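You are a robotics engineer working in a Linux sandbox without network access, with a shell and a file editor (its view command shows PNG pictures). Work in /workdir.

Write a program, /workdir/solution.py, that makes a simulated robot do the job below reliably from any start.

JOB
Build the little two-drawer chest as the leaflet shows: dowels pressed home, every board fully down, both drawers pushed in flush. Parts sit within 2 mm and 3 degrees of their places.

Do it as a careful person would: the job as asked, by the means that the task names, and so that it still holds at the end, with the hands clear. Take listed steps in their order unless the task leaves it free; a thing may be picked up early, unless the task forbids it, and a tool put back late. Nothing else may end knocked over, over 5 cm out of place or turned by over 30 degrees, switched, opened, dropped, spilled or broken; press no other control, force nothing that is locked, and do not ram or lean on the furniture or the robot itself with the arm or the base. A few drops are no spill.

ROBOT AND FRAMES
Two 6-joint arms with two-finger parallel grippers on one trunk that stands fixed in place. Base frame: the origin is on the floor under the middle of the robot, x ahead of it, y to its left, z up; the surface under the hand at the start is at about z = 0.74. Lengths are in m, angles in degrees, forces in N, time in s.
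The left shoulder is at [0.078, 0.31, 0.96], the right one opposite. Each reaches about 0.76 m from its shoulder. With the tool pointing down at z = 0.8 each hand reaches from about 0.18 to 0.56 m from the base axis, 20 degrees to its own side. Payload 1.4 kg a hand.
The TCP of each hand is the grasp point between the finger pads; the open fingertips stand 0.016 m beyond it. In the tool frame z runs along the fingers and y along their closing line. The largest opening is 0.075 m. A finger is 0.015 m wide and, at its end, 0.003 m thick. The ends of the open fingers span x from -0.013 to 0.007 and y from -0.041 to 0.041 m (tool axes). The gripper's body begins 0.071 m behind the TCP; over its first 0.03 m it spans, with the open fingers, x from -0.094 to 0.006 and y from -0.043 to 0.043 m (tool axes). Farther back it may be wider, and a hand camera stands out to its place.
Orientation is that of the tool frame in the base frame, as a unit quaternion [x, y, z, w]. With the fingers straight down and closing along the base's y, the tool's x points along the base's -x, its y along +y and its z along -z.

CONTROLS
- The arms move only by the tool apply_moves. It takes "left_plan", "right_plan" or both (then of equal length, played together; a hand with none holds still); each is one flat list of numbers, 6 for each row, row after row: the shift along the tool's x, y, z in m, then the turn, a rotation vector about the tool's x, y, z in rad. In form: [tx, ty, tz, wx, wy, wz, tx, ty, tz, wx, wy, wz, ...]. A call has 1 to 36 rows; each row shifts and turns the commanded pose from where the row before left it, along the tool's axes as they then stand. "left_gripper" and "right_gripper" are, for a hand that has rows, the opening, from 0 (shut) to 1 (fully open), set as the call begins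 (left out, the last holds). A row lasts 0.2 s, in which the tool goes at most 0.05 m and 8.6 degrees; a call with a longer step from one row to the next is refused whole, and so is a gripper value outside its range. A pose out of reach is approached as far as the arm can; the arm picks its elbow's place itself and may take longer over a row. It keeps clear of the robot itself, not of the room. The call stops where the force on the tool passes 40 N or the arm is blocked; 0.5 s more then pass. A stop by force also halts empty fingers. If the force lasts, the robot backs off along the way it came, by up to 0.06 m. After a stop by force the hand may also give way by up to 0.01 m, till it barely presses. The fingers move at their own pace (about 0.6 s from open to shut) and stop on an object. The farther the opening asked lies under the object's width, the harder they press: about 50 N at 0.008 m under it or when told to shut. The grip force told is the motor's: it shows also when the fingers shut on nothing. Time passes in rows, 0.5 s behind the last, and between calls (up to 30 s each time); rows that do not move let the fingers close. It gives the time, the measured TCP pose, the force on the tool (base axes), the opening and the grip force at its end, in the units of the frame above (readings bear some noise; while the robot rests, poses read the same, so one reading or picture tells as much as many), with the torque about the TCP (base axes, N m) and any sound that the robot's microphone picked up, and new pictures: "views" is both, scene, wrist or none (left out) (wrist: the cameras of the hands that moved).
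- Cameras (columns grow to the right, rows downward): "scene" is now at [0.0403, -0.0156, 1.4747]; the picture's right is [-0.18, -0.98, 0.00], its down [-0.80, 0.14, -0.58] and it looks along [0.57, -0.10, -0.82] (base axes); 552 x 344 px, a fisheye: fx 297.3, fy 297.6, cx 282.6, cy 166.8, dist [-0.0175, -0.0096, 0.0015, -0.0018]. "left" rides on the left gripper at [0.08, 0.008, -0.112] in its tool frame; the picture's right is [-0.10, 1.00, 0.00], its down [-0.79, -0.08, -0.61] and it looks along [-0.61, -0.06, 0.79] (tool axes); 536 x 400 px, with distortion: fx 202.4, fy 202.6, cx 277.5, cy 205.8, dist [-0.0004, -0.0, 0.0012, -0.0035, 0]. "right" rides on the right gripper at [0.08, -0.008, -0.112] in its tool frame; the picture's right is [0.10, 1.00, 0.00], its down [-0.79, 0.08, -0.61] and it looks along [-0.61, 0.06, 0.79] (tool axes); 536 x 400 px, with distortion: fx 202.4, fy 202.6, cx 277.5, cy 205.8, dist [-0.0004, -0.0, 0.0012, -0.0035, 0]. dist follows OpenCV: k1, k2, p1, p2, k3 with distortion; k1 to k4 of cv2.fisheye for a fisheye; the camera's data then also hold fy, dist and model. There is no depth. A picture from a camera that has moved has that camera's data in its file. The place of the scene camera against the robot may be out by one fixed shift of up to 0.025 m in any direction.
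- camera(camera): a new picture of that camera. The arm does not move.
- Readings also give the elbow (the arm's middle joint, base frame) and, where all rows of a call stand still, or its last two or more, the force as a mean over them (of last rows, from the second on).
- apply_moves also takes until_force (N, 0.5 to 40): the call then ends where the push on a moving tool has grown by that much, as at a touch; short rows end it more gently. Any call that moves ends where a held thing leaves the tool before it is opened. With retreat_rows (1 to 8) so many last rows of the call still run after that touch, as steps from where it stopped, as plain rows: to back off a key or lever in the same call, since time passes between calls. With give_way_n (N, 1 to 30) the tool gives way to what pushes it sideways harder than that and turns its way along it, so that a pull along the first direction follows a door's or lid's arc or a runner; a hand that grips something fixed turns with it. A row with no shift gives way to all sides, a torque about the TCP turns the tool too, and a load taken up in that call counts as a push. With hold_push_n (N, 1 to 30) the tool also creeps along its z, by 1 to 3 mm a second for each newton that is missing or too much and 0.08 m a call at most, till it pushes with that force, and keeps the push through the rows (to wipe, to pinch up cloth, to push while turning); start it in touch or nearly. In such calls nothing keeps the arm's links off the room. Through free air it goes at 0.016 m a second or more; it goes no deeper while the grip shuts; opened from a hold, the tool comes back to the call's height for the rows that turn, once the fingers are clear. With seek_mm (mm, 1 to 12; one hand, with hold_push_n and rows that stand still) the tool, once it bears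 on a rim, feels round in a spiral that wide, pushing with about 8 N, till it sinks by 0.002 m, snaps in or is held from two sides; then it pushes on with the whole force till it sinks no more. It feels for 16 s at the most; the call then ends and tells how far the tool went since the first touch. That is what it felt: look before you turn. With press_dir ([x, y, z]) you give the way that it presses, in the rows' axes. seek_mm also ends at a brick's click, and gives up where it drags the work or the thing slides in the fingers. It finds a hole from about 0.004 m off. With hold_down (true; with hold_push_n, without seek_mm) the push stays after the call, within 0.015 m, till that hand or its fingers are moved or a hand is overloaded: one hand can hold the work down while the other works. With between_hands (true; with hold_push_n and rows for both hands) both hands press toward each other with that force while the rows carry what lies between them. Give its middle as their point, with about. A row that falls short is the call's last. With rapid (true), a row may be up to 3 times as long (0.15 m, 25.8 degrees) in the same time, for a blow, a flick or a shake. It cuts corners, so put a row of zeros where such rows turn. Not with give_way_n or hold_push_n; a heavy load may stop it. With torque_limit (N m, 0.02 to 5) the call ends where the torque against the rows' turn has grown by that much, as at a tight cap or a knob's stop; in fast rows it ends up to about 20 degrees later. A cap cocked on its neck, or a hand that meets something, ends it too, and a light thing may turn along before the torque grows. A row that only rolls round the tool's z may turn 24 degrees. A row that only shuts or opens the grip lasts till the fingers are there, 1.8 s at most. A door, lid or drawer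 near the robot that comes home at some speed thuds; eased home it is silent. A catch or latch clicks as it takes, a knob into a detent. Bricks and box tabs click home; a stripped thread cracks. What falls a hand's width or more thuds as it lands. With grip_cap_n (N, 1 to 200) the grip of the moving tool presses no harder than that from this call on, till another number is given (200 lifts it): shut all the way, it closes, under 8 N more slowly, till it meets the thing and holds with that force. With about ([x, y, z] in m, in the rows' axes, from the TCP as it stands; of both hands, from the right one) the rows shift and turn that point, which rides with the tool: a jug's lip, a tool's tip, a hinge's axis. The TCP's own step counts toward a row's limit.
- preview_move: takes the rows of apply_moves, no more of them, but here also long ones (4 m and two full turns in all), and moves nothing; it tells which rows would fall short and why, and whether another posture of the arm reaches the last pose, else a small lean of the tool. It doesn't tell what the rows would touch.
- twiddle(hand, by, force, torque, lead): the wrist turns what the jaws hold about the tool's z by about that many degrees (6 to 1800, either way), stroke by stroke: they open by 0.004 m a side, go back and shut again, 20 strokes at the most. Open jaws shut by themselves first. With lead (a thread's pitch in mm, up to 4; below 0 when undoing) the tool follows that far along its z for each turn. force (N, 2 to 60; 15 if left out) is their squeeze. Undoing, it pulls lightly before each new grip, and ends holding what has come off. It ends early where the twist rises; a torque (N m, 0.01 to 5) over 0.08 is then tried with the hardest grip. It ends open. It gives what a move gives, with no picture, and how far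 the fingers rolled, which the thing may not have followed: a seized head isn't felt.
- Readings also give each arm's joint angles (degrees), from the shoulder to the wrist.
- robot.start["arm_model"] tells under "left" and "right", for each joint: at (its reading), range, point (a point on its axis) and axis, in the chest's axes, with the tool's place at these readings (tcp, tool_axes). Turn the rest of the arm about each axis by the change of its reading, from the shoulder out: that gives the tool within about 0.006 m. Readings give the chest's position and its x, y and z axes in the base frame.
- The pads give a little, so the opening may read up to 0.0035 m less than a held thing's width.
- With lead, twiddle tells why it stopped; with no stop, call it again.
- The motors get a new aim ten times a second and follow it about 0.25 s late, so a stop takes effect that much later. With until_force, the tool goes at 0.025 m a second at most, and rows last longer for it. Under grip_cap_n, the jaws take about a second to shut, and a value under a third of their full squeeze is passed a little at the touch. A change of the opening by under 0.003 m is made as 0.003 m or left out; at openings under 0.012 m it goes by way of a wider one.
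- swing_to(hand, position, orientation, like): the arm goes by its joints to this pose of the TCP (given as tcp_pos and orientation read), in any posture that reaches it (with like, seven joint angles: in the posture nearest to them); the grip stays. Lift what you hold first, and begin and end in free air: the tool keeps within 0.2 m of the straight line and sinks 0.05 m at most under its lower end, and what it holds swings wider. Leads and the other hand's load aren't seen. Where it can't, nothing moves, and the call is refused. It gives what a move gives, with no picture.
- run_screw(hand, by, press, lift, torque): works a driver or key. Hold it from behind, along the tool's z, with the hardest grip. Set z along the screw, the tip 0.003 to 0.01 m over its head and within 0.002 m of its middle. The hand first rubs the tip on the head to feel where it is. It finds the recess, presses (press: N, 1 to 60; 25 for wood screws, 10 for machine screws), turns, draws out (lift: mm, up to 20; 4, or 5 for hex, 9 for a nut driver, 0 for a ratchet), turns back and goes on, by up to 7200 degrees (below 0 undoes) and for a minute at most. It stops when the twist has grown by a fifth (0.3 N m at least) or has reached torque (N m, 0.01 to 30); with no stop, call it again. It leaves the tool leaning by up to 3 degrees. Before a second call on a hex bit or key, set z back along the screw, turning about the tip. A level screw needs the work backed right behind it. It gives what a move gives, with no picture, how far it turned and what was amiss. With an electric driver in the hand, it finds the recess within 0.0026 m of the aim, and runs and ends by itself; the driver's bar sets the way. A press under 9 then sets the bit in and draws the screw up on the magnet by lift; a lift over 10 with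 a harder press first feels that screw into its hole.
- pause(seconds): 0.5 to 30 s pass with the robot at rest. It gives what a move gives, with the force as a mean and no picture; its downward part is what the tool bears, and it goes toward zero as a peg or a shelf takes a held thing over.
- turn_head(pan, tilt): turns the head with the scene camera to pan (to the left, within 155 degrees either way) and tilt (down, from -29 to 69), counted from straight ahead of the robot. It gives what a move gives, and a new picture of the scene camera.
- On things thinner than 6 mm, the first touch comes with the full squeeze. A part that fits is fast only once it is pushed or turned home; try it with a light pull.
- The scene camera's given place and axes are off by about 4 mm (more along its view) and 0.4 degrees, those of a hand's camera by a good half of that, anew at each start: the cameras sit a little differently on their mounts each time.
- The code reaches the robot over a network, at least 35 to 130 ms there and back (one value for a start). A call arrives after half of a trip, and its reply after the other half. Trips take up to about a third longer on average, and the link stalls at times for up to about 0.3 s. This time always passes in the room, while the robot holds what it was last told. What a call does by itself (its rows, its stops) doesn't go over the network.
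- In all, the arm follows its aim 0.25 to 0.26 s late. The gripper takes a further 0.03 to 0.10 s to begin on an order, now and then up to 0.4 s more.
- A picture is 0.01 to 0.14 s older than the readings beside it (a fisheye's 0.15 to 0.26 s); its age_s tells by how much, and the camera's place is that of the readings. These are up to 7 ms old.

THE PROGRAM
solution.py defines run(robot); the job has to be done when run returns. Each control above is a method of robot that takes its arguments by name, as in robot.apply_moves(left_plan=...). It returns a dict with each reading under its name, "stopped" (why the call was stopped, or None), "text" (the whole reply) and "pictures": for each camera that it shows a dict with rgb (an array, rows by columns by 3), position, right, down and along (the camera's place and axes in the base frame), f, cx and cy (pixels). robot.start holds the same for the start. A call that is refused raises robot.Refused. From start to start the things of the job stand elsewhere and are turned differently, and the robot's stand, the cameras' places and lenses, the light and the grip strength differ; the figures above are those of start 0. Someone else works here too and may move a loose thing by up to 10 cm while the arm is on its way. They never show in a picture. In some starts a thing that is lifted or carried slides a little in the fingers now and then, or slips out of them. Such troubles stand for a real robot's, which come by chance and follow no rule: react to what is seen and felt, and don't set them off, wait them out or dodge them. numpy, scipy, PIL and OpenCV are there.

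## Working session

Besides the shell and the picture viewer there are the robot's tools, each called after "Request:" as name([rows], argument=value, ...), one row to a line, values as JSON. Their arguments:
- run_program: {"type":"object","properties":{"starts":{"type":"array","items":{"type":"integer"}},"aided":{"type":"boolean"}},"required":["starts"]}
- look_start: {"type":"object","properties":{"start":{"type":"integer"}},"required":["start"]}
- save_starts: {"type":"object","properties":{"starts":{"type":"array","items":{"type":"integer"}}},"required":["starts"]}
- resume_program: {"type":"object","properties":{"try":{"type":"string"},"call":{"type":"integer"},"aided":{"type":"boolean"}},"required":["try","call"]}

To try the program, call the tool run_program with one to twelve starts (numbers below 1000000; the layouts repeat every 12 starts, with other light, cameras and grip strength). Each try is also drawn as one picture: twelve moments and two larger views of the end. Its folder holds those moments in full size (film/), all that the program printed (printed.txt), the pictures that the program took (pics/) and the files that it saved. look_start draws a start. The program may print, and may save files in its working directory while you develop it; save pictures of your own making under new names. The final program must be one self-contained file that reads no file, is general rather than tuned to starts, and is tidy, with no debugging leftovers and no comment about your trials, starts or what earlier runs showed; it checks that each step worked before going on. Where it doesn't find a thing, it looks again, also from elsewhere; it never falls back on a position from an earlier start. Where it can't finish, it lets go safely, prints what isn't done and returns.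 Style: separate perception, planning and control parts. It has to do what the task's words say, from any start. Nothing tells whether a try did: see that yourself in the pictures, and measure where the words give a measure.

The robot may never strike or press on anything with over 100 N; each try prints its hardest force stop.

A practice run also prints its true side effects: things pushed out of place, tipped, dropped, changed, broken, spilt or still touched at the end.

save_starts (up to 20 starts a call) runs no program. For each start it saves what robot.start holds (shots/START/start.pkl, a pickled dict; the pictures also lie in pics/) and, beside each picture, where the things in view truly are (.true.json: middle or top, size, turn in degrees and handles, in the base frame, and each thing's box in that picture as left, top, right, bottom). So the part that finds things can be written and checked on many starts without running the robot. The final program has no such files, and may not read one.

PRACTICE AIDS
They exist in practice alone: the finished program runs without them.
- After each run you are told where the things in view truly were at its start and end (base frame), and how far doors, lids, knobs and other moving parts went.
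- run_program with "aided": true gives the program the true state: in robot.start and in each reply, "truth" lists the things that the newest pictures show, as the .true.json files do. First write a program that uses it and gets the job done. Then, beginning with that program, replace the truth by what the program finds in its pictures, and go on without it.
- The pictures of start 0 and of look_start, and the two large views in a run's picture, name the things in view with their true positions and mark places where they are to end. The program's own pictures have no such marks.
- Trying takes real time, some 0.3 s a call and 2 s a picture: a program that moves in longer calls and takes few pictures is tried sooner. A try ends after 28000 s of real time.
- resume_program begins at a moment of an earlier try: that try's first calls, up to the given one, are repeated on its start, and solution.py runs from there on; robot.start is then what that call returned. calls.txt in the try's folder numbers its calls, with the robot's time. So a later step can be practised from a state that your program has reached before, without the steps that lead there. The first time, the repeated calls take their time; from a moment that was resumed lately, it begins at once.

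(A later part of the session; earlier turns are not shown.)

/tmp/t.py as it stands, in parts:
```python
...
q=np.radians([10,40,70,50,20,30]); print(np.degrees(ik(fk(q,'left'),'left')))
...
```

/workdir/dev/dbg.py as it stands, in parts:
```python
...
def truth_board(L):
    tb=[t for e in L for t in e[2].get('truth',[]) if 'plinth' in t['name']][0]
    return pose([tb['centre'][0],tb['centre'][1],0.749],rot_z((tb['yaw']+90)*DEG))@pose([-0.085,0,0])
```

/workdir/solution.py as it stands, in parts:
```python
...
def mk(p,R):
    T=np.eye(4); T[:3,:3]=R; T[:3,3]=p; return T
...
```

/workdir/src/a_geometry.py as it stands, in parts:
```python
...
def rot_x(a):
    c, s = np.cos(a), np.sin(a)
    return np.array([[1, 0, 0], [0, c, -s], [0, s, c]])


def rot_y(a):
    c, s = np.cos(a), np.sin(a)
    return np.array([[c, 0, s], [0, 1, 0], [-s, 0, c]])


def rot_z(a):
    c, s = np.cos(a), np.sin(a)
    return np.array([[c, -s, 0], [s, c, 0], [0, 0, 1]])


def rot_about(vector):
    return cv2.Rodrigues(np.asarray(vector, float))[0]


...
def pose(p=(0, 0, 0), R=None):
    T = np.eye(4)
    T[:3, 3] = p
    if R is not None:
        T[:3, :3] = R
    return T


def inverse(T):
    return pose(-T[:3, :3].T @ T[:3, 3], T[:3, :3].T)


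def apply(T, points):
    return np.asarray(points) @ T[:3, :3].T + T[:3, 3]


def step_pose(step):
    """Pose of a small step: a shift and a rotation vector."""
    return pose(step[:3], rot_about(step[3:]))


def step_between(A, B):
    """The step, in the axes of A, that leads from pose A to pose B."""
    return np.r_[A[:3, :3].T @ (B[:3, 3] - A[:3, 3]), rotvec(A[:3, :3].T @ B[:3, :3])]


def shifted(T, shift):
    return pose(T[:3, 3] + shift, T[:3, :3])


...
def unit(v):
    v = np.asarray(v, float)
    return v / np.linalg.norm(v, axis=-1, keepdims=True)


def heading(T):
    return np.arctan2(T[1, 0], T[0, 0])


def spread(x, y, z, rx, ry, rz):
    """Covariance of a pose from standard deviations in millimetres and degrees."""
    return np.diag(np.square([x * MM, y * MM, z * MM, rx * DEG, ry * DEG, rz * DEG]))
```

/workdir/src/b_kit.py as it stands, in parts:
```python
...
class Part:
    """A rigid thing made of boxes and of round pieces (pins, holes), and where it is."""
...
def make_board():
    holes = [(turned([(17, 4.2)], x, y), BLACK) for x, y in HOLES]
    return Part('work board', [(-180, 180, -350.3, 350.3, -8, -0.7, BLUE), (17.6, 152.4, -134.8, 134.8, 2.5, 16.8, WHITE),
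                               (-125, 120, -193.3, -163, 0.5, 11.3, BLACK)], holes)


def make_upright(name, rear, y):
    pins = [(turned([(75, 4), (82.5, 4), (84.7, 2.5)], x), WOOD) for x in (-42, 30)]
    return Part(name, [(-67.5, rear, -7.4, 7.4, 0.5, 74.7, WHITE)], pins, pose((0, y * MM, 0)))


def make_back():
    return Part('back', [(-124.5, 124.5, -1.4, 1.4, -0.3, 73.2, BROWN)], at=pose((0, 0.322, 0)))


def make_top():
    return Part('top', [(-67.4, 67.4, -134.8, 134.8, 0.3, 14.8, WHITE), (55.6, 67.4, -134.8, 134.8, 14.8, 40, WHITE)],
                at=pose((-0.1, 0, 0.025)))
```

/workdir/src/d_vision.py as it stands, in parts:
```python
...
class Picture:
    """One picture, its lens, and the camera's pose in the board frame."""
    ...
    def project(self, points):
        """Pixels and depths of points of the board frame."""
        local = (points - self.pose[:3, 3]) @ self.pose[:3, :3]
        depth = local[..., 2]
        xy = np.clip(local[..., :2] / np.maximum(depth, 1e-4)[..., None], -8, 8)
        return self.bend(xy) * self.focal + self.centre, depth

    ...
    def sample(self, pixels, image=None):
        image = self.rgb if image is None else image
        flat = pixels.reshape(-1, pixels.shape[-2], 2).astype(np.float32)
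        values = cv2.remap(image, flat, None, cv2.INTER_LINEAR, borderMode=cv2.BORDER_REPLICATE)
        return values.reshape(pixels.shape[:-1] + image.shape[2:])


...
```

View /tmp/a.png

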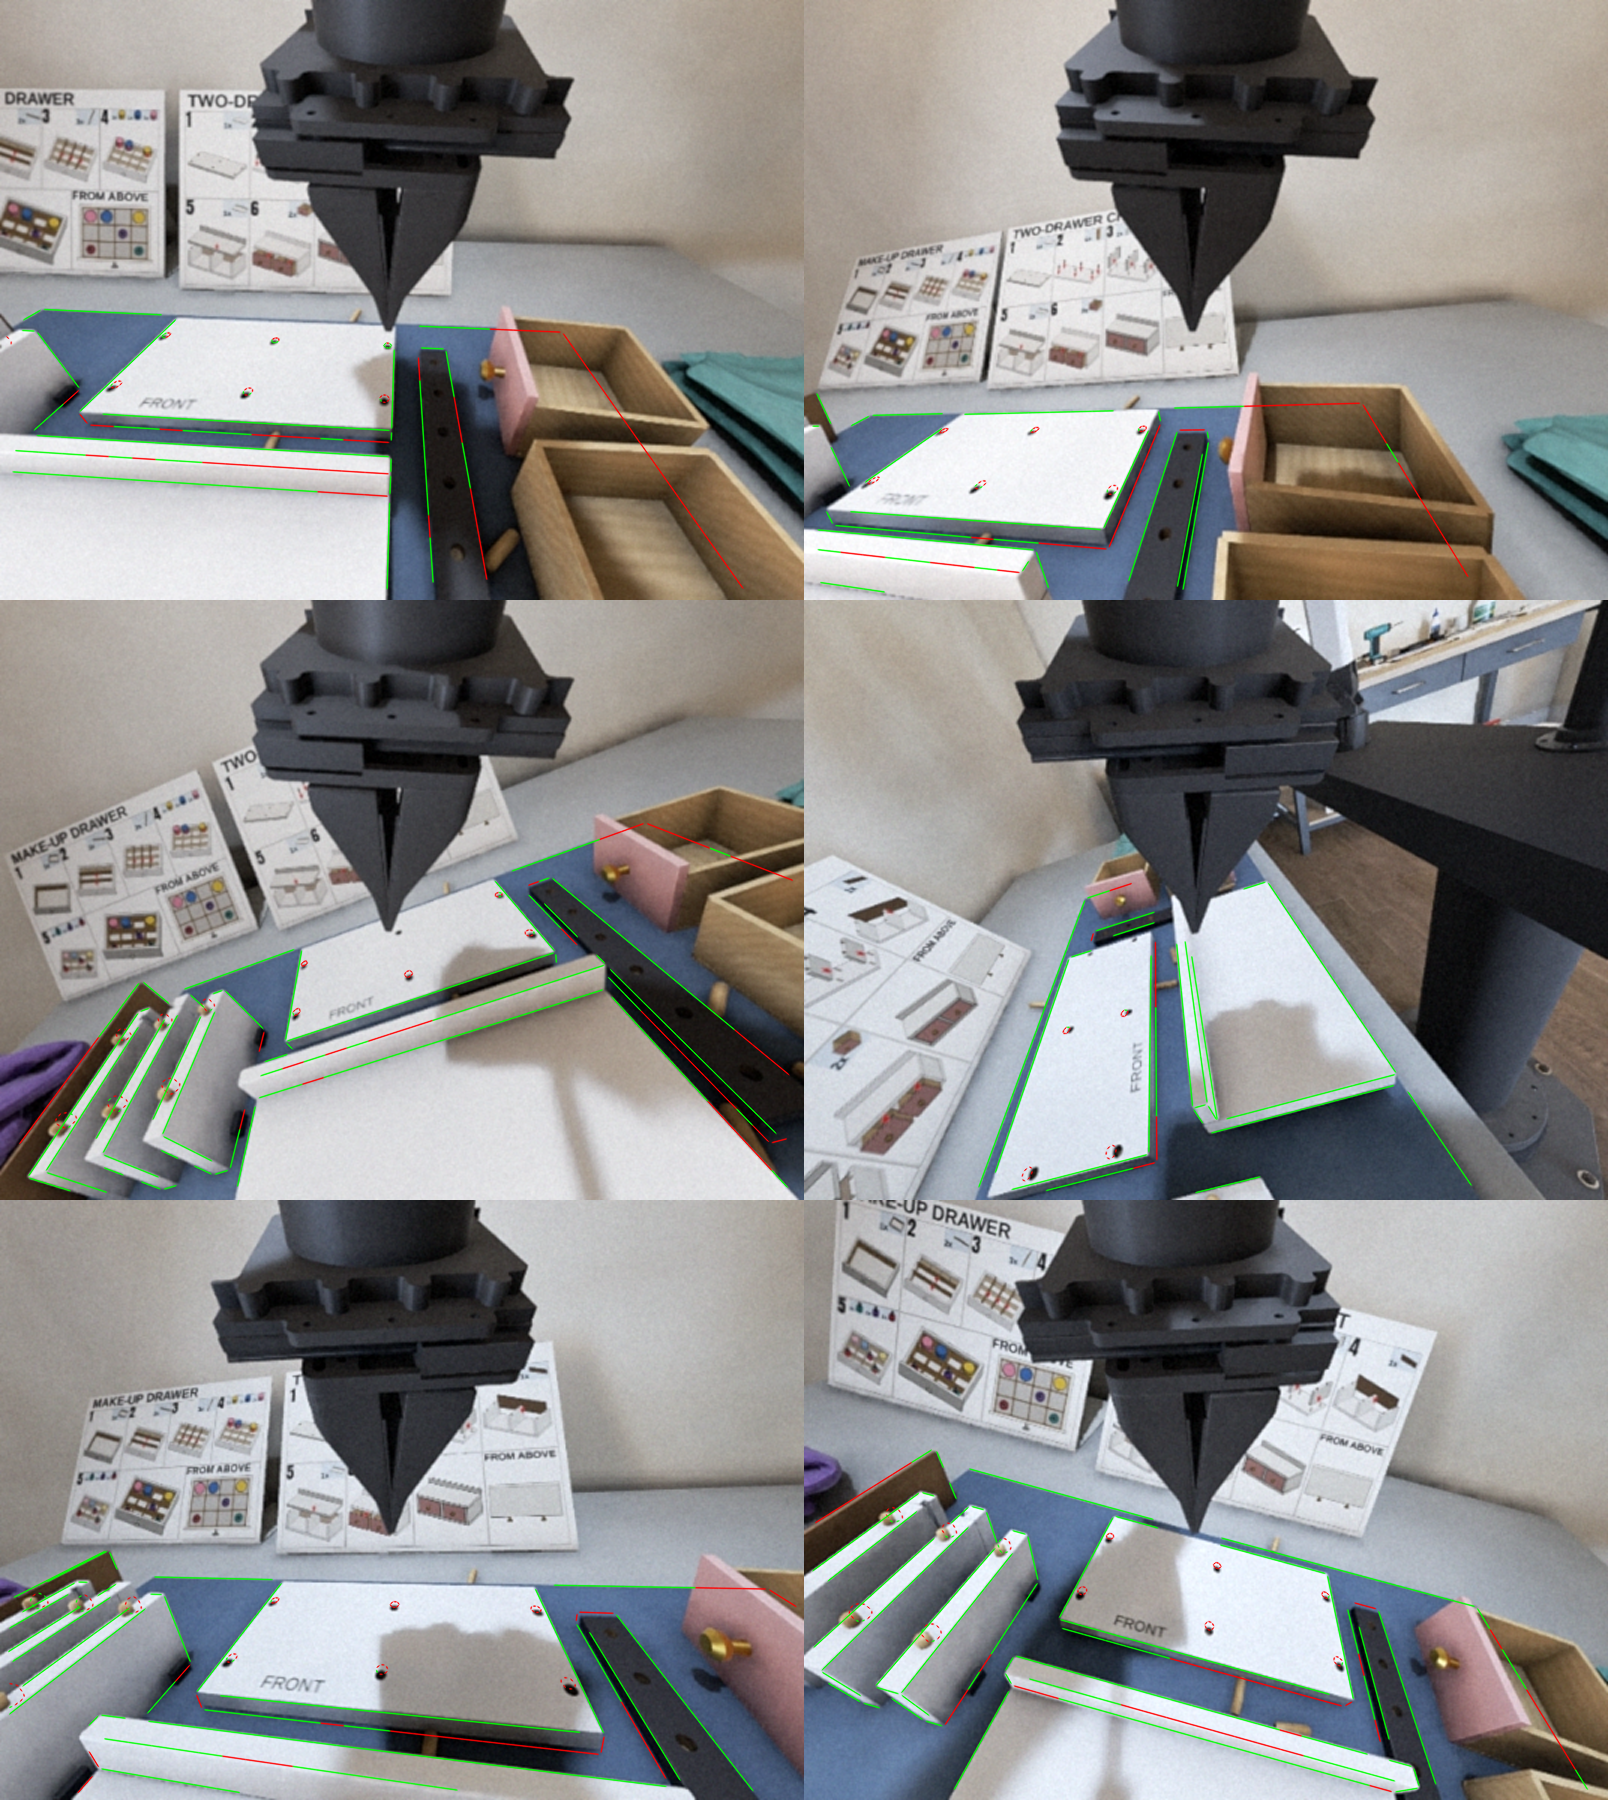

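```bash
cd /workdir; cat > src/c_arm.py <<'E'


# ======================================================================================
# The arms: kinematics in the robot's base frame, and the shape of a hand
# ======================================================================================

SHOULDER = {'left': np.array([0.06, 0.3, 0.96]), 'right': np.array([0.06, -0.3, 0.96])}
SHOULDER_OUT, UPPER_ARM, FOREARM, FOREARM_BEND, WRIST = 0.0191, 0.264, 0.2531, 0.2398, 0.0748
TOOL = np.array([0.0441, 0, 0.1654])
JOINT_LOW = np.array([-120, -60, 27, -81, -80, -110]) * DEG
JOINT_HIGH = np.array([120, 105, 165, 81, 80, 110]) * DEG
STIFFNESS = np.array([80, 80, 80, 11, 11, 11.0])
STICKING = np.array([0.1, 0.4, 0.5, 0.8, 0.6, 0.4]) * DEG
FULL_OPENING = 0.075
TIP = 0.016


def chain(q, hand):
    """The joints' places and axes, and the tool's pose."""
    R1 = rot_z(q[0])
    R2, R3, R4 = R1 @ rot_y(q[1]), R1 @ rot_y(q[1] + q[2] - FOREARM_BEND), R1 @ rot_y(q[1] + q[2] + q[3])
    R6 = R4 @ rot_x(q[4]) @ rot_z(q[5])
    shoulder = SHOULDER[hand] + SHOULDER_OUT * R1[:, 0]
    elbow = shoulder + UPPER_ARM * R2[:, 2]
    wrist = elbow + FOREARM * R3[:, 2]
    hub = wrist + WRIST * R4[:, 2]
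    places = np.array([SHOULDER[hand], shoulder, elbow, wrist, hub, hub])
    axes = np.array([R1[:, 2], R1[:, 1], R1[:, 1], R1[:, 1], R4[:, 0], R6[:, 2]])
    return places, axes, pose(hub + R6 @ TOOL, R6)


def forward(q, hand):
    return chain(q, hand)[2]


def jacobian(q, hand, point=(0, 0, 0)):
    """Shift and turn (base axes) of a point of the tool for a turn of each joint."""
    places, axes, tool = chain(q, hand)
    return np.vstack([np.cross(axes, apply(tool, point) - places).T, axes.T])


def backward(T, hand):
    """Joint angles for one or many tool poses; NaN beyond the arm's length."""
    R = T[..., :3, :3]
    hub = T[..., :3, 3] - R @ TOOL - SHOULDER[hand]
    q0 = np.arctan2(hub[..., 1], hub[..., 0])
    c, s = np.cos(q0)[..., None], np.sin(q0)[..., None]
    ahead, aside = c * R[..., 0, :] + s * R[..., 1, :], c * R[..., 1, :] - s * R[..., 0, :]
    pitch = np.arctan2(ahead[..., 2], R[..., 2, 2]) % (2 * np.pi)
    out = np.hypot(hub[..., 0], hub[..., 1]) - SHOULDER_OUT - WRIST * np.sin(pitch)
    up = hub[..., 2] - WRIST * np.cos(pitch)
    cosine = (out ** 2 + up ** 2 - UPPER_ARM ** 2 - FOREARM ** 2) / (2 * UPPER_ARM * FOREARM)
    bend = np.where(np.abs(cosine) < 1, np.arccos(np.clip(cosine, -1, 1)), np.nan)
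    q1 = np.arctan2(out, up) - np.arctan2(FOREARM * np.sin(bend), UPPER_ARM + FOREARM * np.cos(bend))
    q2 = bend + FOREARM_BEND
    return np.stack([q0, q1, q2, pitch - q1 - q2, -np.arcsin(np.clip(aside[..., 2], -1, 1)),
                     np.arctan2(aside[..., 0], aside[..., 1])], axis=-1)


def joint_room(q):
    """How far the nearest joint is from its limit; negative if beyond it or out of reach."""
    return np.nan_to_num(np.minimum(q - JOINT_LOW, JOINT_HIGH - q), nan=-1.0).min(axis=-1)


def tool_axes(azimuth, tilt, roll=0.0):
    """Fingers down, tilted forward toward the azimuth with the camera underneath, then rolled."""
    return rot_z(azimuth) @ rot_y(-tilt) @ np.diag([-1.0, 1, -1]) @ rot_z(roll)


# Along a finger, in millimetres: z in the tool frame, x of its back edge, its thickness.
FINGER = np.array([(16, -3, 3), (8, -8, 4.5), (0, -13, 6.5), (-12, -22, 10), (-26, -34, 14), (-42, -50, 19),
                   (-56, -68, 23), (-68, -94, 25)])
HAND_BOXES = [(-94, 7, -44, 44, -101, -68, BLACK), (-76, -12, -32, 32, -200, -101, BLACK),
              (-12, 70, -10, 10, -134, -122, BLACK), (66, 102, -24, 24, -140, -110, BLACK)]


def hand_boxes(width):
    """Boxes round a hand that is open this wide."""
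    half = width / MM / 2
    boxes = list(HAND_BOXES)
    for (z1, _, thin), (z0, back, thick) in zip(FINGER[:-1], FINGER[1:]):
        outer = half + (thin + thick) / 2
        boxes += [(back, 7, half, outer, z0, z1, BLACK), (back, 7, -outer, -half, z0, z1, BLACK)]
    return boxes
E
cat > src/e_calibration.py <<'E'


class Calibration:
    """Learns from the pictures where the hands truly are for given joint readings.

    A Kalman filter holds the board's pose in the base frame and, for each arm, a shift and a
    tilt of its base, joint offsets, sag, play, the camera's seat and a slowly changing rest.
    """

    BOARD = 4
    ARM = 35
    REST = np.r_[[0.15 * DEG] * 6, [0.4 * MM] * 3]
    PRIOR = np.r_[[12 * MM] * 3, [0.4 * DEG] * 2, np.array([1, 2, 2, 3, 2.5, 3.5]) * DEG, [0.7 * DEG] * 3,
                  [0.06 * DEG] * 6, [1.5 * MM] * 3, [0.2 * DEG] * 3, REST]
    PLAY = np.array([-0.03, -0.09, 0, -0.05, -0.1, -0.13]) * DEG
    NOISE = spread(0.15, 0.15, 0.15, 0.05, 0.05, 0.05)

    def __init__(self, seats):
        self.seat = seats
        self.fingers = {hand: inverse(seats[hand]) for hand in HANDS}
        self.state = np.zeros(self.BOARD + 2 * self.ARM)
        self.cov = np.diag(np.square(np.r_[np.zeros(self.BOARD), self.PRIOR, self.PRIOR]))

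    def span(self, hand):
        first = self.BOARD + self.ARM * HANDS.index(hand)
        return slice(first, first + self.ARM)

    def board(self, state=None):
        """The board's pose in the base frame."""
        state = self.state if state is None else state
        return pose(state[:3], rot_z(state[3]))

    def set_board(self, T, shift, turn):
        self.state[:self.BOARD] = *T[:3, 3], heading(T)
        self.doubt_board(shift, turn, lift=shift / 2)

    def doubt_board(self, shift, turn, lift=0.0):
        self.cov[:self.BOARD, :self.BOARD] += np.diag(np.square([shift, shift, lift, turn]))

    def terms(self, hand, state):
        """Board frame from the arm's own frame, and the camera's seat on the tool."""
        a = state[self.span(hand)]
        base = pose(SHOULDER[hand] + a[:3] + a[32:], rot_about([a[3], a[4], 0])) @ pose(-SHOULDER[hand])
        return inverse(self.board(state)) @ base, self.seat[hand] @ step_pose(a[20:26])

    def offsets(self, hand, q, sense, state):
        a = state[self.span(hand)]
        upper, fore, tool = np.sin([q[..., 1], q[..., 1] + q[..., 2] - FOREARM_BEND, q[..., 1:4].sum(axis=-1)])
        sag = np.stack([0 * upper, a[11] * (upper + fore), a[12] * fore, a[13] * tool, 0 * upper, 0 * upper], axis=-1)
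        return a[5:11] + sag + (self.PLAY + a[14:20]) * sense + a[26:32]

    def camera(self, hand, q, sense, state=None):
        state = self.state if state is None else state
        frame, seat = self.terms(hand, state)
        return frame @ forward(q + self.offsets(hand, q, sense, state), hand) @ seat

    def tool(self, hand, q, sense=0.0):
        """True pose of the fingers in the board frame."""
        return self.camera(hand, q, sense) @ self.fingers[hand]

    def joints(self, hand, tools, sense=0.0):
        """The readings at which the fingers are at one or many poses of the board frame."""
        frame, seat = self.terms(hand, self.state)
        true = backward(inverse(frame) @ tools @ inverse(seat @ self.fingers[hand]), hand)
        return true - self.offsets(hand, true - self.state[self.span(hand)][5:11], sense, self.state)

    def travelled(self, hand, angle):
        """The unexplained rest of the error fades and is renewed as the joints travel."""
        rest = np.arange(len(self.state))[self.span(hand)][26:]
        keep = np.exp(-0.04 - angle / (25 * DEG))
        self.state[rest] *= keep
        self.cov[rest] *= keep
        self.cov[:, rest] *= keep
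        self.cov[rest, rest] += (1 - keep ** 2) * self.REST ** 2

    def expect(self, hand, q, sense):
        """The camera's pose, its covariance, and how it depends on the state."""
        T = self.camera(hand, q, sense)
        H = np.zeros((6, len(self.state)))
        back = inverse(T)
        for i in np.r_[:self.BOARD, self.span(hand)]:
            state = self.state.copy()
            state[i] += 1e-6
            D = back @ self.camera(hand, q, sense, state)
            H[:, i] = np.array([D[0, 3], D[1, 3], D[2, 3], D[2, 1], D[0, 2], D[1, 0]]) / 1e-6
        return T, H @ self.cov @ H.T + self.NOISE, H

    def learn(self, hand, q, sense, picture):
        """Takes in a camera pose that was fitted with the expected one as its prior."""
        T, S, H = self.expect(hand, q, sense)
        gain = self.cov @ H.T @ np.linalg.inv(S)
        self.state += gain @ step_between(T, picture.pose)
        self.state += gain @ step_between(self.camera(hand, q, sense), picture.pose) * (np.trace(S[3:, 3:]) > DEG ** 2)
        values, vectors = np.linalg.eigh(S - picture.cov)
        self.cov -= gain @ (vectors * np.maximum(values, 0)) @ vectors.T @ gain.T
        self.cov = (self.cov + self.cov.T) / 2


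def log_colours(picture):
    """Log colours of a picture, with its white taken as zero."""
    rgb = cv2.GaussianBlur(picture.rgb, (0, 0), 0.7)
    light = rgb.mean(axis=2)
    bright = (light > np.percentile(light, 85)) & (rgb.max(axis=2) < 250)
    white = np.median(rgb[bright], axis=0) if bright.sum() > 200 else np.full(3, 240.0)
    return np.log((rgb + 6) / (white + 6)).astype(np.float32)


def find_board(picture, level):
    """The board's rough pose in the base frame, from its blue in a scene picture; or None."""
    r, g, b = cv2.split(log_colours(picture))
    blue = ((b - r > 0.22) & (b - g > 0.04) & (g - r > 0.04) & (b > -2.2)).astype(np.float32)
    white = ((r > -0.3) & (b > -0.3)).astype(np.float32)
    x, y = np.meshgrid(np.arange(-0.2, 0.21, 0.012), np.arange(-0.378, 0.39, 0.012))
    x, y = x.ravel(), y.ravel()
    inside = (np.abs(x) < 0.18) & (np.abs(y) < 0.35)
    slab = (np.abs(y) < 0.12) & ((np.abs(x - 0.085) < 0.055) | (np.abs(x + 0.1) < 0.055))
    points = np.c_[x, y, np.where(slab, np.where(x > 0, 0.017, 0.04), 0.0)]
    wants_blue = np.where(inside, np.where(slab, -1.0, 1.0), -1.5)

    def score(places):
        turns = np.array([rot_z(a) for a in places[:, 2]])
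        world = np.einsum('nij,pj->npi', turns, points) + np.c_[places[:, :2], np.full(len(places), level)][:, None]
        pixels = picture.project(world)[0]
        return picture.sample(pixels, blue) @ wants_blue + 0.5 * picture.sample(pixels, white) @ slab

    places = np.array(list(itertools.product(np.arange(0.3, 0.72, 0.03), np.arange(-0.3, 0.41, 0.03), [0.0])))
    best = places[score(places).argmax()]
    for size in (0.012, 0.006, 0.003):
        steps = np.arange(-2, 3) * size
        places = best + np.array(list(itertools.product(steps, steps, 4 * steps)))
        scores = score(places)
        best = places[scores.argmax()]
    return pose([best[0], best[1], level], rot_z(best[2])) if scores.max() > 0.12 * inside.sum() else None
E
cat > dev/t6.py <<'E'
for f in sorted(__import__('glob').glob('src/[a-e]_*.py'))+['dev/dbg.py']: exec(open(f).read())
for st in range(12):
    L=pickle.load(open(f'runs/010_start{st}/log.pkl','rb')); B=truth_board(L)
    for r in (L[0][2],[e[2] for e in L if e[0]=='turn_head'][0]):
        t=time.time(); pic=Picture(r['pictures']['scene']); T=find_board(pic,0.749)
        print(st,None if T is None else (step_between(B,T)*[1e3,1e3,1e3,57,57,57]).round(1)[[0,1,5]],'%.2f'%(time.time()-t),end=' ')
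    print()
E
OMP_NUM_THREADS=1 python3 dev/t6.py
```

```text
0 [-16.   3.   0.] 0.35 0 [-16.   3.   0.] 0.25 
1 [  4. -13.   0.] 0.27 1 [  1. -13.   0.] 0.25 
2 [  4.  -11.   -0.7] 0.23 2 [-5.  1.  0.] 0.23 
3 [-2. -2.  0.] 0.23 3 [-2.  1.  0.] 0.25 
4 [  4.6 -19.6   0.4] 0.29 4 [  4.7 -16.6   0.4] 0.24 
5 [ -4.7 -18.6  -0.4] 0.25 5 [ -1.7 -18.5  -0.4] 0.24 
6 [ 6.6  9.3 -0.1] 0.24 6 [ 9.8  3.4 -0.1] 0.23 
7 [-12.4 -22.3  -0.3] 0.23 7 [-12.2 -13.3  -0.3] 0.24 
8 [-17.1   7.2   0.3] 0.24 8 [-20.4  19.2   0.3] 0.27 
9 [  1.  -19.    0.7] 0.24 9 [ 4.  -4.   0.7] 0.25 
10 [ -5. -10.   0.] 0.23 10 [ -5. -16.   0.] 0.23 
11 [-19.    5.    1.4] 0.24 11 [-19.  11.   0.] 0.24 
```

```bash
cd /workdir; cat > dev/cell0.py <<'E'
class Arm:
    def __init__(s,hand,r):
        s.hand=hand; s.sense=np.zeros(6); s.q=None; s.read(r); s.command=s.pose
    def read(s,r):
        s.pose=pose(r[s.hand+'_tcp_pos'],Rotation.from_quat(r[s.hand+'_orientation']).as_matrix())
        q=backward(s.pose,s.hand); travel=0
        if s.q is not None:
            d=q-s.q; s.sense=np.clip(s.sense+d/(0.12*DEG)*(abs(d)>0.1*DEG),-1,1); travel=np.linalg.norm(d)
        s.q=q; s.width=r[s.hand+'_width']; s.force=np.array(r[s.hand+'_wrist_force']); return travel
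def strip(r):
    o=dict(r)
    if 'pictures' in o: o['pictures']={c:{k:v for k,v in p.items() if k!='rgb'} for c,p in o['pictures'].items()}
    return o
class Cell:
    def __init__(s,robot):
        s.r=robot; st=robot.start; s.log=[('start',{},strip(st))]; s.last=st
        s.arms={h:Arm(h,st) for h in HANDS}
        s.cal=Calibration({h:inverse(s.arms[h].pose)@Picture(st['pictures'][h]).given for h in HANDS})
        s.parts=[make_board(),make_upright('partition',54.2,185),make_upright('right',67.5,232),make_upright('left',67.5,279),make_back(),make_top()]
        s.table=Part('table',[(-220,400,-900,900,-60,-9,GREY)],edges=False); s.extra=[]
    def call(s,name,**k):
        r=getattr(s.r,name)(**k); s.log.append((name,k,strip(r)))
        if 'left_tcp_pos' in r:
            s.last=r
            for h,a in s.arms.items():
                t=a.read(r)
                if t>0.15*DEG: s.cal.travelled(h,t)
        return r
    def save(s): pickle.dump(s.log,open('log.pkl','wb'))
    def tool(s,h): a=s.arms[h]; return s.cal.tool(h,a.q,a.sense)
    def rows(s,h,qs,step=0.035,turn=6):
        a=s.arms[h]; q=backward(a.command,h); P=[a.command]
        for g in qs:
            for n in range(1,300):
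                Q=[P[-1]]+[forward(q+(g-q)*(i+1)/n,h) for i in range(n)]; D=np.array([step_between(Q[i],Q[i+1]) for i in range(n)])
                if np.linalg.norm(D[:,:3],axis=1).max()<=step and np.linalg.norm(D[:,3:],axis=1).max()<=turn*DEG: break
            P+=Q[1:]; q=g
        return [step_between(P[i],P[i+1]) for i in range(len(P)-1)],P[-1]
    def qgo(s,h,qs,step=0.035,turn=6,pad=0,grip=None,**k):
        rows,end=s.rows(h,qs,step,turn); rows+=[np.zeros(6)]*pad
        if grip is not None: k[h+'_gripper']=float(np.clip(grip/FULL_OPENING,0,1))
        while len(rows)>36: s.call('apply_moves',**{h+'_plan':[float(v) for v in np.concatenate(rows[:30])]},**{a:b for a,b in k.items() if a!='views'}); rows=rows[30:]
        r=s.call('apply_moves',**{h+'_plan':[float(v) for v in np.concatenate(rows)]},**k); s.arms[h].command=end
        odd=[(a,b) for a,b in r.items() if a not in s.r.start and a not in('truth','pictures') and 'allow a turn' not in a and 'mean force' not in a]
        if r['stopped'] or odd: print('   !',len(s.log)-1,r['stopped'],odd)
        return r
    def go(s,h,T,**k):
        q=s.cal.joints(h,T); assert joint_room(q)>-3*DEG,('unreachable',h,T[:3,3],q/DEG); return s.qgo(h,[q],**k)
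    def hands(s):
        out=[]
        for h in HANDS:
            g=Part(h+' hand',hand_boxes(s.arms[h].width),at=s.tool(h),edges=False); g.hand=h; out.append(g)
        return out
    def look(s,*hs,reply=None,free=()):
        pics=[]
        for h in hs:
            r=reply if reply and h in reply.get('pictures',{}) else s.call('camera',camera=h)
            p=Picture(r['pictures'][h],h); a=s.arms[h]; p.pose,p.cov,_=s.cal.expect(h,a.q,a.sense); p.before=p.pose; p.n=len(s.log)-1; pics.append(p)
        for p in s.parts:
            if p.hand: a=s.arms[p.hand]; p.pose=s.cal.camera(p.hand,a.q,a.sense)@p.grip
        q=fit(pics,s.parts,free,[s.table]+s.hands()+s.extra); s.q=q; s.pics=pics
        for p in pics:
            a=s.arms[p.hand]; t=p.outline.trust[p.outline.owner==0] if hasattr(p,'outline') else np.zeros(0)
            p.good=(t>0.4).sum()>0.55*len(t)
            if p.good: s.cal.learn(p.hand,a.q,a.sense,p)
            for b in free:
                if b.hand==p.hand: b.grip=inverse(p.pose)@b.pose
        return pics
    def settle(s,h,T,tol=0.4*MM,n=5,point=(0,0,TIP),say=False,**k):
        a=s.arms[h]; out=[]
        for i in range(n+1):
            d=s.cal.joints(h,T,a.sense)-a.q; goal=s.cal.joints(h,T,np.where(abs(d)>0.15*DEG,np.sign(d),a.sense)); d=goal-a.q
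            e=np.linalg.norm(apply(s.tool(h),point)-apply(T,point)); out.append(round(e*1e3,1))
            if (e<tol and abs(d).max()<0.5*DEG) or i==n: break
            lead=backward(a.command,h)-a.q; move=abs(d)>np.array([.03,.03,.04,.06,.08,.25])*DEG
            new=np.where(move,np.where(lead*np.sign(d)>0.4*STICKING,lead,0.8*STICKING*np.sign(d))+d,lead)
            s.qgo(h,[a.q+new],**k)
        if say: print('settle',h,out)
        return e
    def tr(s,*names):
        B=inverse(s.cal.board())
        for t in s.last.get('truth',[]):
            if any(n in t['name'] for n in names): print('    T',t['name'],t['centre'],t['yaw'],t['tilt'],t['foot_top_z'])
    def park(s,h,**k):
        sg=1 if h=='left' else -1
        return s.qgo(h,[backward(pose([0.28,sg*0.53,0.97],tool_axes(sg*20*DEG,15*DEG)),h)],**k)
    def begin(s):
        for h in HANDS: s.park(h)
        r=s.call('turn_head',pan=6.0,tilt=55.0); B=find_board(Picture(r['pictures']['scene']),0.749); s.cal.set_board(B,15*MM,1.2*DEG)
        for h in HANDS:
            sg=1 if h=='left' else -1; n=0
            for x,y,z,tilt,roll,da in ((-0.03,0.1,0.2,15,0,0),(0.0,0.06,0.17,25,50,0),(-0.02,0.12,0.16,20,-50,0),(-0.05,0.08,0.15,25,0,30),(-0.03,0.12,0.16,25,0,-25)):
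                p=np.array([x,sg*y,z]); d=apply(B,p)-SHOULDER[h]; R=tool_axes(np.arctan2(d[1],d[0])-sg*da*DEG,tilt*DEG,roll*DEG)
                while joint_room(s.cal.joints(h,pose(p,R)))<3*DEG and p[0]>-0.3: p=p-0.01*unit(d*[1,1,0])
                r=s.go(h,pose(p,R),pad=1,views='wrist'); pic,=s.look(h,reply=r)
                if s.verbose: print(h,s.q['work board'],(step_between(pic.before,pic.pose)*[1e3,1e3,1e3,57,57,57]).round(1))
            s.park(h)
E
cat > dev/x1.py <<'E'
def run(robot):
    c=Cell(robot); c.verbose=True
    try:
        c.begin(); rng=np.random.default_rng(0); B=inverse(c.cal.board())
        h='right'; a=c.arms[h]
        T0=B@pose([0.45,-0.2,0.93],tool_axes(0.2,0.35)); c.go(h,T0)
        print('cmd-read',((backward(a.command,h)-a.q)/DEG).round(2))
        t=c.last['t']; r=c.call('swing_to',hand=h,position=[float(v) for v in a.command[:3,3]],orientation=[float(v) for v in Rotation.from_matrix(a.command[:3,:3]).as_quat()])
        print('swing',r['t']-t,r['stopped'],((backward(a.command,h)-a.q)/DEG).round(2))
        for i in range(14):
            T=shifted(T0,rng.normal(size=3)*(0.01 if i%2==0 else 0.001)); T0=T; c.settle(h,T,say=True)
        # guard between the hands
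        pR=np.array([0.42,0,0.97]); c.go('right',B@pose(pR,tool_axes(80*DEG,55*DEG)),grip=0.008)
        RL=tool_axes(-80*DEG,55*DEG); c.go('left',B@pose(pR-0.11*RL[:,2],RL),grip=0.02)
        a=c.arms['left']; r=c.call('preview_move',left_plan=[0,0,0.004,0,0,0]*30); print(r['text'][:600])
        c.call('camera',camera='left'); c.call('camera',camera='right')
    finally: c.save()
E
cat > dev/mk.sh <<'E'
#!/bin/bash
# usage: mk.sh files... : dev build of solution.py
cd /workdir; cat src/[a-e]_*.py > solution.py; echo "import pickle,time,os,sys" >> solution.py; echo "np.set_printoptions(precision=4, suppress=True, linewidth=200)" >> solution.py; cat "$@" >> solution.py; python3 -m py_compile solution.py
E
chmod +x dev/mk.sh; dev/mk.sh dev/cell0.py dev/x1.py
```

```text
(no output)
```

Request:
run_program(starts=[0], aided=true)

```text
start 0: the program ran to its end; ended at 111 s after 87 calls; force stops 0; side effects: none; picture: runs/011_start0/film.png
truly, at the start (base frame, m): chest plinth middle [0.62, 0.015, 0.757], turned -90.0 degrees; chest side middle [0.535, 0.294, 0.791], turned -90.0 degrees; chest partition middle [0.528, 0.2, 0.791], turned -90.0 degrees; chest side middle [0.535, 0.247, 0.791], turned -90.0 degrees; hardboard back middle [0.535, 0.337, 0.786], turned 0.0 degrees; chest top middle [0.435, 0.015, 0.794], turned -90.0 degrees; trinket drawer middle [0.451, -0.265, 0.785], turned -90.0 degrees; trinket drawer middle [0.623, -0.265, 0.785], turned -90.0 degrees; fluted dowel middle [0.51, -0.143, 0.753], turned 88.0 degrees; fluted dowel middle [0.46, -0.189, 0.753], turned 73.0 degrees; fluted dowel middle [0.709, -0.187, 0.753], turned 15.0 degrees; fluted dowel middle [0.67, -0.186, 0.753], turned -4.0 degrees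; fluted dowel middle [0.737, -0.126, 0.744], turned 5.0 degrees; fluted dowel middle [0.534, -0.136, 0.753], turned 57.0 degrees; blue work board middle [0.535, 0.015, 0.757], turned -90.0 degrees; purple t-shirt middle [0.579, 0.557, 0.773], its own corners (two of the hem, then the upper outer ends) [[0.601, 0.501, 0.741], [0.554, 0.551, 0.741], [0.59, 0.663, 0.744], [0.615, 0.585, 0.741]], the middle of its top edge [0.609, 0.57, 0.802], 18% lying open
truly, at the end (base frame, m): chest plinth middle [0.62, 0.015, 0.757], turned -90.0 degrees; chest side middle [0.535, 0.294, 0.791], turned -90.0 degrees; chest partition middle [0.528, 0.2, 0.791], turned -90.0 degrees; chest side middle [0.535, 0.247, 0.791], turned -90.0 degrees; hardboard back middle [0.535, 0.337, 0.786], turned 0.0 degrees; chest top middle [0.435, 0.015, 0.794], turned -90.0 degrees; trinket drawer middle [0.451, -0.265, 0.785], turned -90.0 degrees; trinket drawer middle [0.623, -0.265, 0.785], turned -90.0 degrees; fluted dowel middle [0.46, -0.189, 0.753], turned 73.0 degrees; fluted dowel middle [0.709, -0.187, 0.753], turned 15.0 degrees; fluted dowel middle [0.67, -0.186, 0.753], turned -4.0 degrees; fluted dowel middle [0.737, -0.126, 0.744], turned 5.0 degrees; fluted dowel middle [0.534, -0.136, 0.753], turned 57.0 degrees; blue work board middle [0.535, 0.015, 0.757], turned -90.0 degrees; chest leaflet middle [0.865, -0.006, 0.873], turned -91.0 degrees
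left (91, 81) [ 19.8 -15.5 -18.    1.2  -3.5  -0.9]
left (103, 99) [ 2.1 -2.2 -1.5  0.2 -0.3 -0.1]
left (110, 106) [-0.   1.4  0.  -0.1  0.1  0.2]
left (77, 69) [ 0.8  0.4 -0.  -0.   0.1 -0. ]
left (122, 118) [-0.8  0.6 -0.8 -0.1 -0.1  0.3]
right (126, 101) [ 1.7 -3.  -6.7  4.2  0.8  2.9]
right (151, 126) [ 1.4  3.1  2.9 -0.2 -0.2 -0.1]
right (117, 96) [ 0.1  0.3  0.5  0.2 -0.1  0.1]
right (93, 88) [ 0.5  1.   0.5  0.   0.2 -0.1]
right (128, 101) [ 0.4  0.4 -0.3  0.   0.   0.1]
cmd-read [ 0.03  0.16  0.03 -0.86  0.66  0.53]
swing 0.7999999999999972 None [-0.09  0.14  0.06 -0.79  0.33  0.26]
settle right [np.float64(7.4), np.float64(1.2), np.float64(4.7), np.float64(1.2), np.float64(1.7), np.float64(1.2)]
settle right [np.float64(1.1), np.float64(2.2), np.float64(1.5), np.float64(2.3), np.float64(1.1), np.float64(1.7)]
settle right [np.float64(17.5), np.float64(1.0), np.float64(1.2), np.float64(2.3), np.float64(0.8), np.float64(0.6)]
settle right [np.float64(1.9), np.float64(0.6), np.float64(0.4)]
settle right [np.float64(26.4), np.float64(5.8), np.float64(4.7), np.float64(2.2), np.float64(5.1), np.float64(3.9)]
settle right [np.float64(4.8), np.float64(1.2), np.float64(1.8), np.float64(5.5), np.float64(2.0), np.float64(1.4)]
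settle right [np.float64(12.1), np.float64(3.2), np.float64(0.9), np.float64(2.9), np.float64(1.5), np.float64(0.5)]
settle right [np.float64(2.0), np.float64(2.2), np.float64(2.4), np.float64(3.2), np.float64(2.1), np.float64(2.7)]
settle right [np.float64(12.4), np.float64(2.0), np.float64(1.1), np.float64(0.8), np.float64(2.8), np.float64(2.3)]
settle right [np.float64(2.9), np.float64(1.2), np.float64(0.7), np.float64(1.1), np.float64(1.9), np.float64(1.1)]
settle right [np.float64(11.4), np.float64(2.9), np.float64(0.8), np.float64(2.4), np.float64(2.5), np.float64(3.3)]
settle right [np.float64(2.7), np.float64(1.8), np.float64(1.5), np.float64(0.3)]
settle right [np.float64(10.6), np.float64(2.0), np.float64(1.2), np.float64(1.4), np.float64(2.0), np.float64(0.7)]
settle right [np.float64(1.9), np.float64(1.4), np.float64(4.2), np.float64(2.0), np.float64(1.8), np.float64(2.0)]
every row is in reach
```

```bash
cd /workdir; cat > dev/fr.py <<'E'
for f in sorted(__import__('glob').glob('src/[a-e]_*.py'))+['dev/dbg.py']: exec(open(f).read())
def series(run,h):
    L=pickle.load(open(f'runs/{run}/log.pkl','rb')); P=lambda r:pose(r[h+'_tcp_pos'],Rotation.from_quat(r[h+'_orientation']).as_matrix())
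    C=P(L[0][2]); out=[]
    for i,(n,k,r) in enumerate(L):
        if h+'_plan' in k and n=='apply_moves':
            for row in np.reshape(k[h+'_plan'],(-1,6)): C=C@step_pose(row)
        if 'left_tcp_pos' in r: out.append((i,n,backward(C,h)/DEG,backward(P(r),h)/DEG,r))
    return out
if __name__=='__main__':
    S=series(sys.argv[1],sys.argv[2]); a,b=int(sys.argv[3]),int(sys.argv[4])
    np.set_printoptions(precision=2,floatmode='fixed',sign=' ')
    for p,s in zip(S[:-1],S[1:]):
        if a<=s[0]<=b: print(s[0],'pull',s[2]-p[3],'moved',s[3]-p[3],'lead',s[2]-s[3])
E
python3 dev/fr.py 011_start0 right 19 62
```

```text
19 pull [-0.12  0.30  0.49  0.95  0.51  0.22] moved [-0.07  0.06  0.51  0.50  0.06 -0.03] lead [-0.05  0.23 -0.03  0.45  0.45  0.24]
20 pull [ 0.12 -0.41 -0.83 -1.09  0.45  0.24] moved [ 0.09 -0.21 -0.61 -0.46  0.09  0.01] lead [ 0.03 -0.20 -0.22 -0.63  0.36  0.23]
21 pull [-0.13 -0.23  0.59 -0.63  0.36  0.23] moved [-0.03 -0.10  0.63 -0.41  0.08 -0.05] lead [-0.10 -0.13 -0.04 -0.22  0.28  0.28]
22 pull [-0.10  0.37 -0.85  1.17 -0.62  0.28] moved [-0.09  0.07 -0.32  0.35 -0.14  0.06] lead [-0.01  0.30 -0.53  0.82 -0.49  0.22]
23 pull [-0.01 -0.35 -0.73  1.08 -0.73  0.22] moved [ 0.09 -0.04 -0.71  0.84 -0.11 -0.00] lead [-0.10 -0.32 -0.02  0.24 -0.62  0.22]
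24 pull [-0.19 -0.32  0.93 -1.33 -0.76  0.22] moved [-0.17 -0.22  0.84 -0.68 -0.38  0.02] lead [-0.02 -0.10  0.08 -0.66 -0.38  0.20]
25 pull [ 0.16  0.72 -0.73 -0.66  0.94  0.20] moved [ 0.11  0.60 -0.76 -0.04  0.27 -0.07] lead [ 0.05  0.11  0.03 -0.62  0.67  0.27]
26 pull [ 0.05 -0.70  0.84 -0.62  0.86  0.27] moved [ 0.09 -0.39  0.63 -0.06  0.47 -0.00] lead [-0.04 -0.31  0.21 -0.56  0.39  0.28]
27 pull [-0.12 -0.31 -0.60  0.72 -0.97  0.28] moved [-0.06 -0.11 -0.34  0.12 -0.55  0.03] lead [-0.06 -0.21 -0.26  0.60 -0.42  0.24]
28 pull [ 0.97  4.13 -3.42 -0.90  1.05  1.14] moved [ 0.91  3.79 -2.89 -0.56  0.65  0.67] lead [ 0.07  0.35 -0.53 -0.34  0.40  0.48]
29 pull [ 0.07  0.35 -0.79  1.05 -0.56  0.48] moved [ 0.03  0.11 -0.28  0.05 -0.06  0.16] lead [ 0.03  0.24 -0.51  1.00 -0.51  0.32]
30 pull [-0.13 -0.40 -0.51  1.35 -0.51  0.32] moved [-0.06  0.05 -0.74  1.16  0.04  0.07] lead [-0.06 -0.45  0.22  0.19 -0.55  0.25]
31 pull [-0.06 -0.58  0.98 -1.55 -0.55  0.25] moved [-0.08 -0.14  0.76 -0.92 -0.36 -0.14] lead [ 0.02 -0.44  0.22 -0.63 -0.20  0.39]
32 pull [ 0.18 -0.54  0.22 -0.63 -0.20  0.39] moved [ 0.15 -0.12 -0.03 -0.07  0.07  0.01] lead [ 0.03 -0.41  0.25 -0.57 -0.27  0.38]
33 pull [-0.17 -0.77  0.70 -0.57 -0.27  0.38] moved [-0.15 -0.25  0.44 -0.08 -0.06 -0.02] lead [-0.02 -0.51  0.26 -0.49 -0.21  0.40]
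34 pull [-0.02 -0.61  0.26 -0.49 -0.21  0.40] moved [ 0.02 -0.21  0.13 -0.03  0.03  0.01] lead [-0.04 -0.41  0.13 -0.45 -0.24  0.39]
35 pull [ 0.71 -4.88  9.46 -4.95  0.91  1.04] moved [ 0.63 -4.55  9.27 -3.48  0.40  0.49] lead [ 0.07 -0.33  0.19 -1.47  0.52  0.55]
36 pull [ 0.07  0.39 -0.63 -2.48  0.52  0.55] moved [-0.02  0.05 -0.14 -2.14  0.15  0.06] lead [ 0.09  0.35 -0.49 -0.34  0.36  0.49]
37 pull [ 0.09  0.35 -0.57  1.88 -0.60  0.49] moved [-0.08  0.14 -0.24  1.01 -0.29  0.03] lead [ 0.18  0.21 -0.33  0.86 -0.31  0.46]
38 pull [ 0.28  0.21  0.56  1.09 -0.31  0.46] moved [ 0.20  0.08  0.56  0.65 -0.05  0.04] lead [ 0.07  0.13  0.00  0.44 -0.26  0.41]
39 pull [-0.18 -0.41 -0.81 -1.18 -0.26  0.41] moved [-0.28 -0.10 -0.94 -0.53 -0.01  0.10] lead [ 0.10 -0.31  0.13 -0.65 -0.25  0.31]
40 pull [ 0.14 -0.57  1.24 -0.79 -0.25  0.31] moved [-0.02 -0.36  1.17 -0.34 -0.11 -0.09] lead [ 0.16 -0.21  0.07 -0.45 -0.15  0.40]
41 pull [ 0.22  0.42 -0.74  0.95  0.58  0.40] moved [ 0.26  0.33 -0.60  0.32  0.30  0.08] lead [-0.04  0.09 -0.14  0.63  0.28  0.32]
42 pull [-0.19 -0.38  0.67  0.63  0.28  0.32] moved [-0.20 -0.38  1.11  0.00  0.08  0.07] lead [ 0.01 -0.00 -0.44  0.62  0.19  0.26]
43 pull [ 0.01  0.46 -1.29  0.62  0.19 -0.80] moved [-0.04  0.38 -1.30  0.32  0.02 -0.32] lead [ 0.05  0.08  0.02  0.31  0.17 -0.47]
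44 pull [ 0.10 -0.38  0.87 -1.08 -0.57 -0.47] moved [ 0.03 -0.01  0.48 -0.15 -0.31 -0.11] lead [ 0.07 -0.38  0.39 -0.93 -0.26 -0.36]
45 pull [ 1.51  1.79 -2.20 -0.93  1.16  1.84] moved [ 1.35  1.52 -1.85 -0.68  0.46  0.96] lead [ 0.16  0.27 -0.35 -0.25  0.70  0.88]
46 pull [ 0.25 -0.37  0.45  1.42  0.92  1.44] moved [ 0.12  0.02  0.02  0.97  0.39  0.91] lead [ 0.13 -0.39  0.43  0.45  0.53  0.53]
47 pull [-0.11 -0.45  0.43 -0.94 -0.87 -0.97] moved [-0.12 -0.15  0.54 -0.57 -0.32 -0.42] lead [ 0.00 -0.30 -0.11 -0.37 -0.55 -0.55]
48 pull [ 0.12 -0.30 -0.91  1.02 -0.55 -0.55] moved [-0.01  0.03 -0.79  0.48 -0.37 -0.29] lead [ 0.14 -0.33 -0.12  0.54 -0.18 -0.26]
49 pull [ 0.19 -0.39  0.70 -0.74  1.00 -0.26] moved [ 0.13  0.02  0.21  0.10  0.57  0.02] lead [ 0.06 -0.41  0.49 -0.83  0.43 -0.28]
50 pull [-0.35  0.46 -0.71 -0.83 -0.58 -0.28] moved [-0.35  0.16 -0.22 -0.68 -0.17 -0.00] lead [-0.01  0.31 -0.49 -0.15 -0.41 -0.28]
51 pull [ 0.15  0.40 -0.58  1.29 -0.49 -0.28] moved [ 0.08  0.21 -0.49  0.64 -0.07 -0.11] lead [ 0.07  0.19 -0.09  0.65 -0.42 -0.17]
52 pull [ 0.07 -0.43  0.81  0.65 -0.42 -0.17] moved [ 0.09 -0.10  0.61  0.31 -0.01  0.02] lead [-0.02 -0.33  0.20  0.34 -0.40 -0.18]
53 pull [-0.18 -0.42 -0.61 -1.05 -0.40 -0.18] moved [-0.11 -0.31 -0.35 -0.55 -0.04 -0.05] lead [-0.07 -0.12 -0.27 -0.50 -0.36 -0.14]
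54 pull [-0.07  0.44  0.53  0.78 -0.36 -0.14] moved [-0.15  0.19  0.58  0.15 -0.19  0.07] lead [ 0.07  0.24 -0.05  0.62 -0.17 -0.21]
55 pull [-0.17  2.59 -2.25 -1.52  0.58 -0.47] moved [-0.09  2.62 -2.45 -0.60  0.26 -0.17] lead [-0.09 -0.03  0.20 -0.92  0.31 -0.30]
56 pull [-0.09 -0.77  0.82 -1.20  0.31 -0.30] moved [-0.01 -0.37  0.40 -0.24  0.17  0.06] lead [-0.08 -0.40  0.42 -0.96  0.14 -0.37]
57 pull [-0.08 -0.48  0.64 -0.96 -0.60 -0.37] moved [ 0.05 -0.05  0.24 -0.23 -0.09  0.06] lead [-0.13 -0.43  0.40 -0.73 -0.51 -0.43]
58 pull [-0.18 -0.43  0.40  0.93 -0.51 -0.43] moved [-0.11 -0.11  0.26  0.56 -0.19 -0.14] lead [-0.07 -0.32  0.13  0.38 -0.33 -0.29]
59 pull [ 0.14  0.40 -0.70 -1.01 -0.33 -0.29] moved [ 0.17  0.25 -0.67 -0.19 -0.08  0.04] lead [-0.03  0.15 -0.03 -0.82 -0.25 -0.32]
60 pull [-0.15 -0.71  1.05 -1.05 -0.25 -0.32] moved [-0.17 -0.20  0.67 -0.23  0.00 -0.16] lead [ 0.02 -0.51  0.39 -0.81 -0.25 -0.16]
61 pull [ 0.12 -0.70  0.39 -0.81 -0.25 -0.16] moved [ 0.06 -0.35  0.13 -0.15 -0.03  0.04] lead [ 0.06 -0.35  0.26 -0.66 -0.22 -0.20]
62 pull [ 0.06  0.65 -0.54  0.91  0.56 -0.20] moved [ 0.13  0.53 -0.58  0.58  0.31  0.10] lead [-0.08  0.12  0.04  0.33  0.25 -0.30]
```

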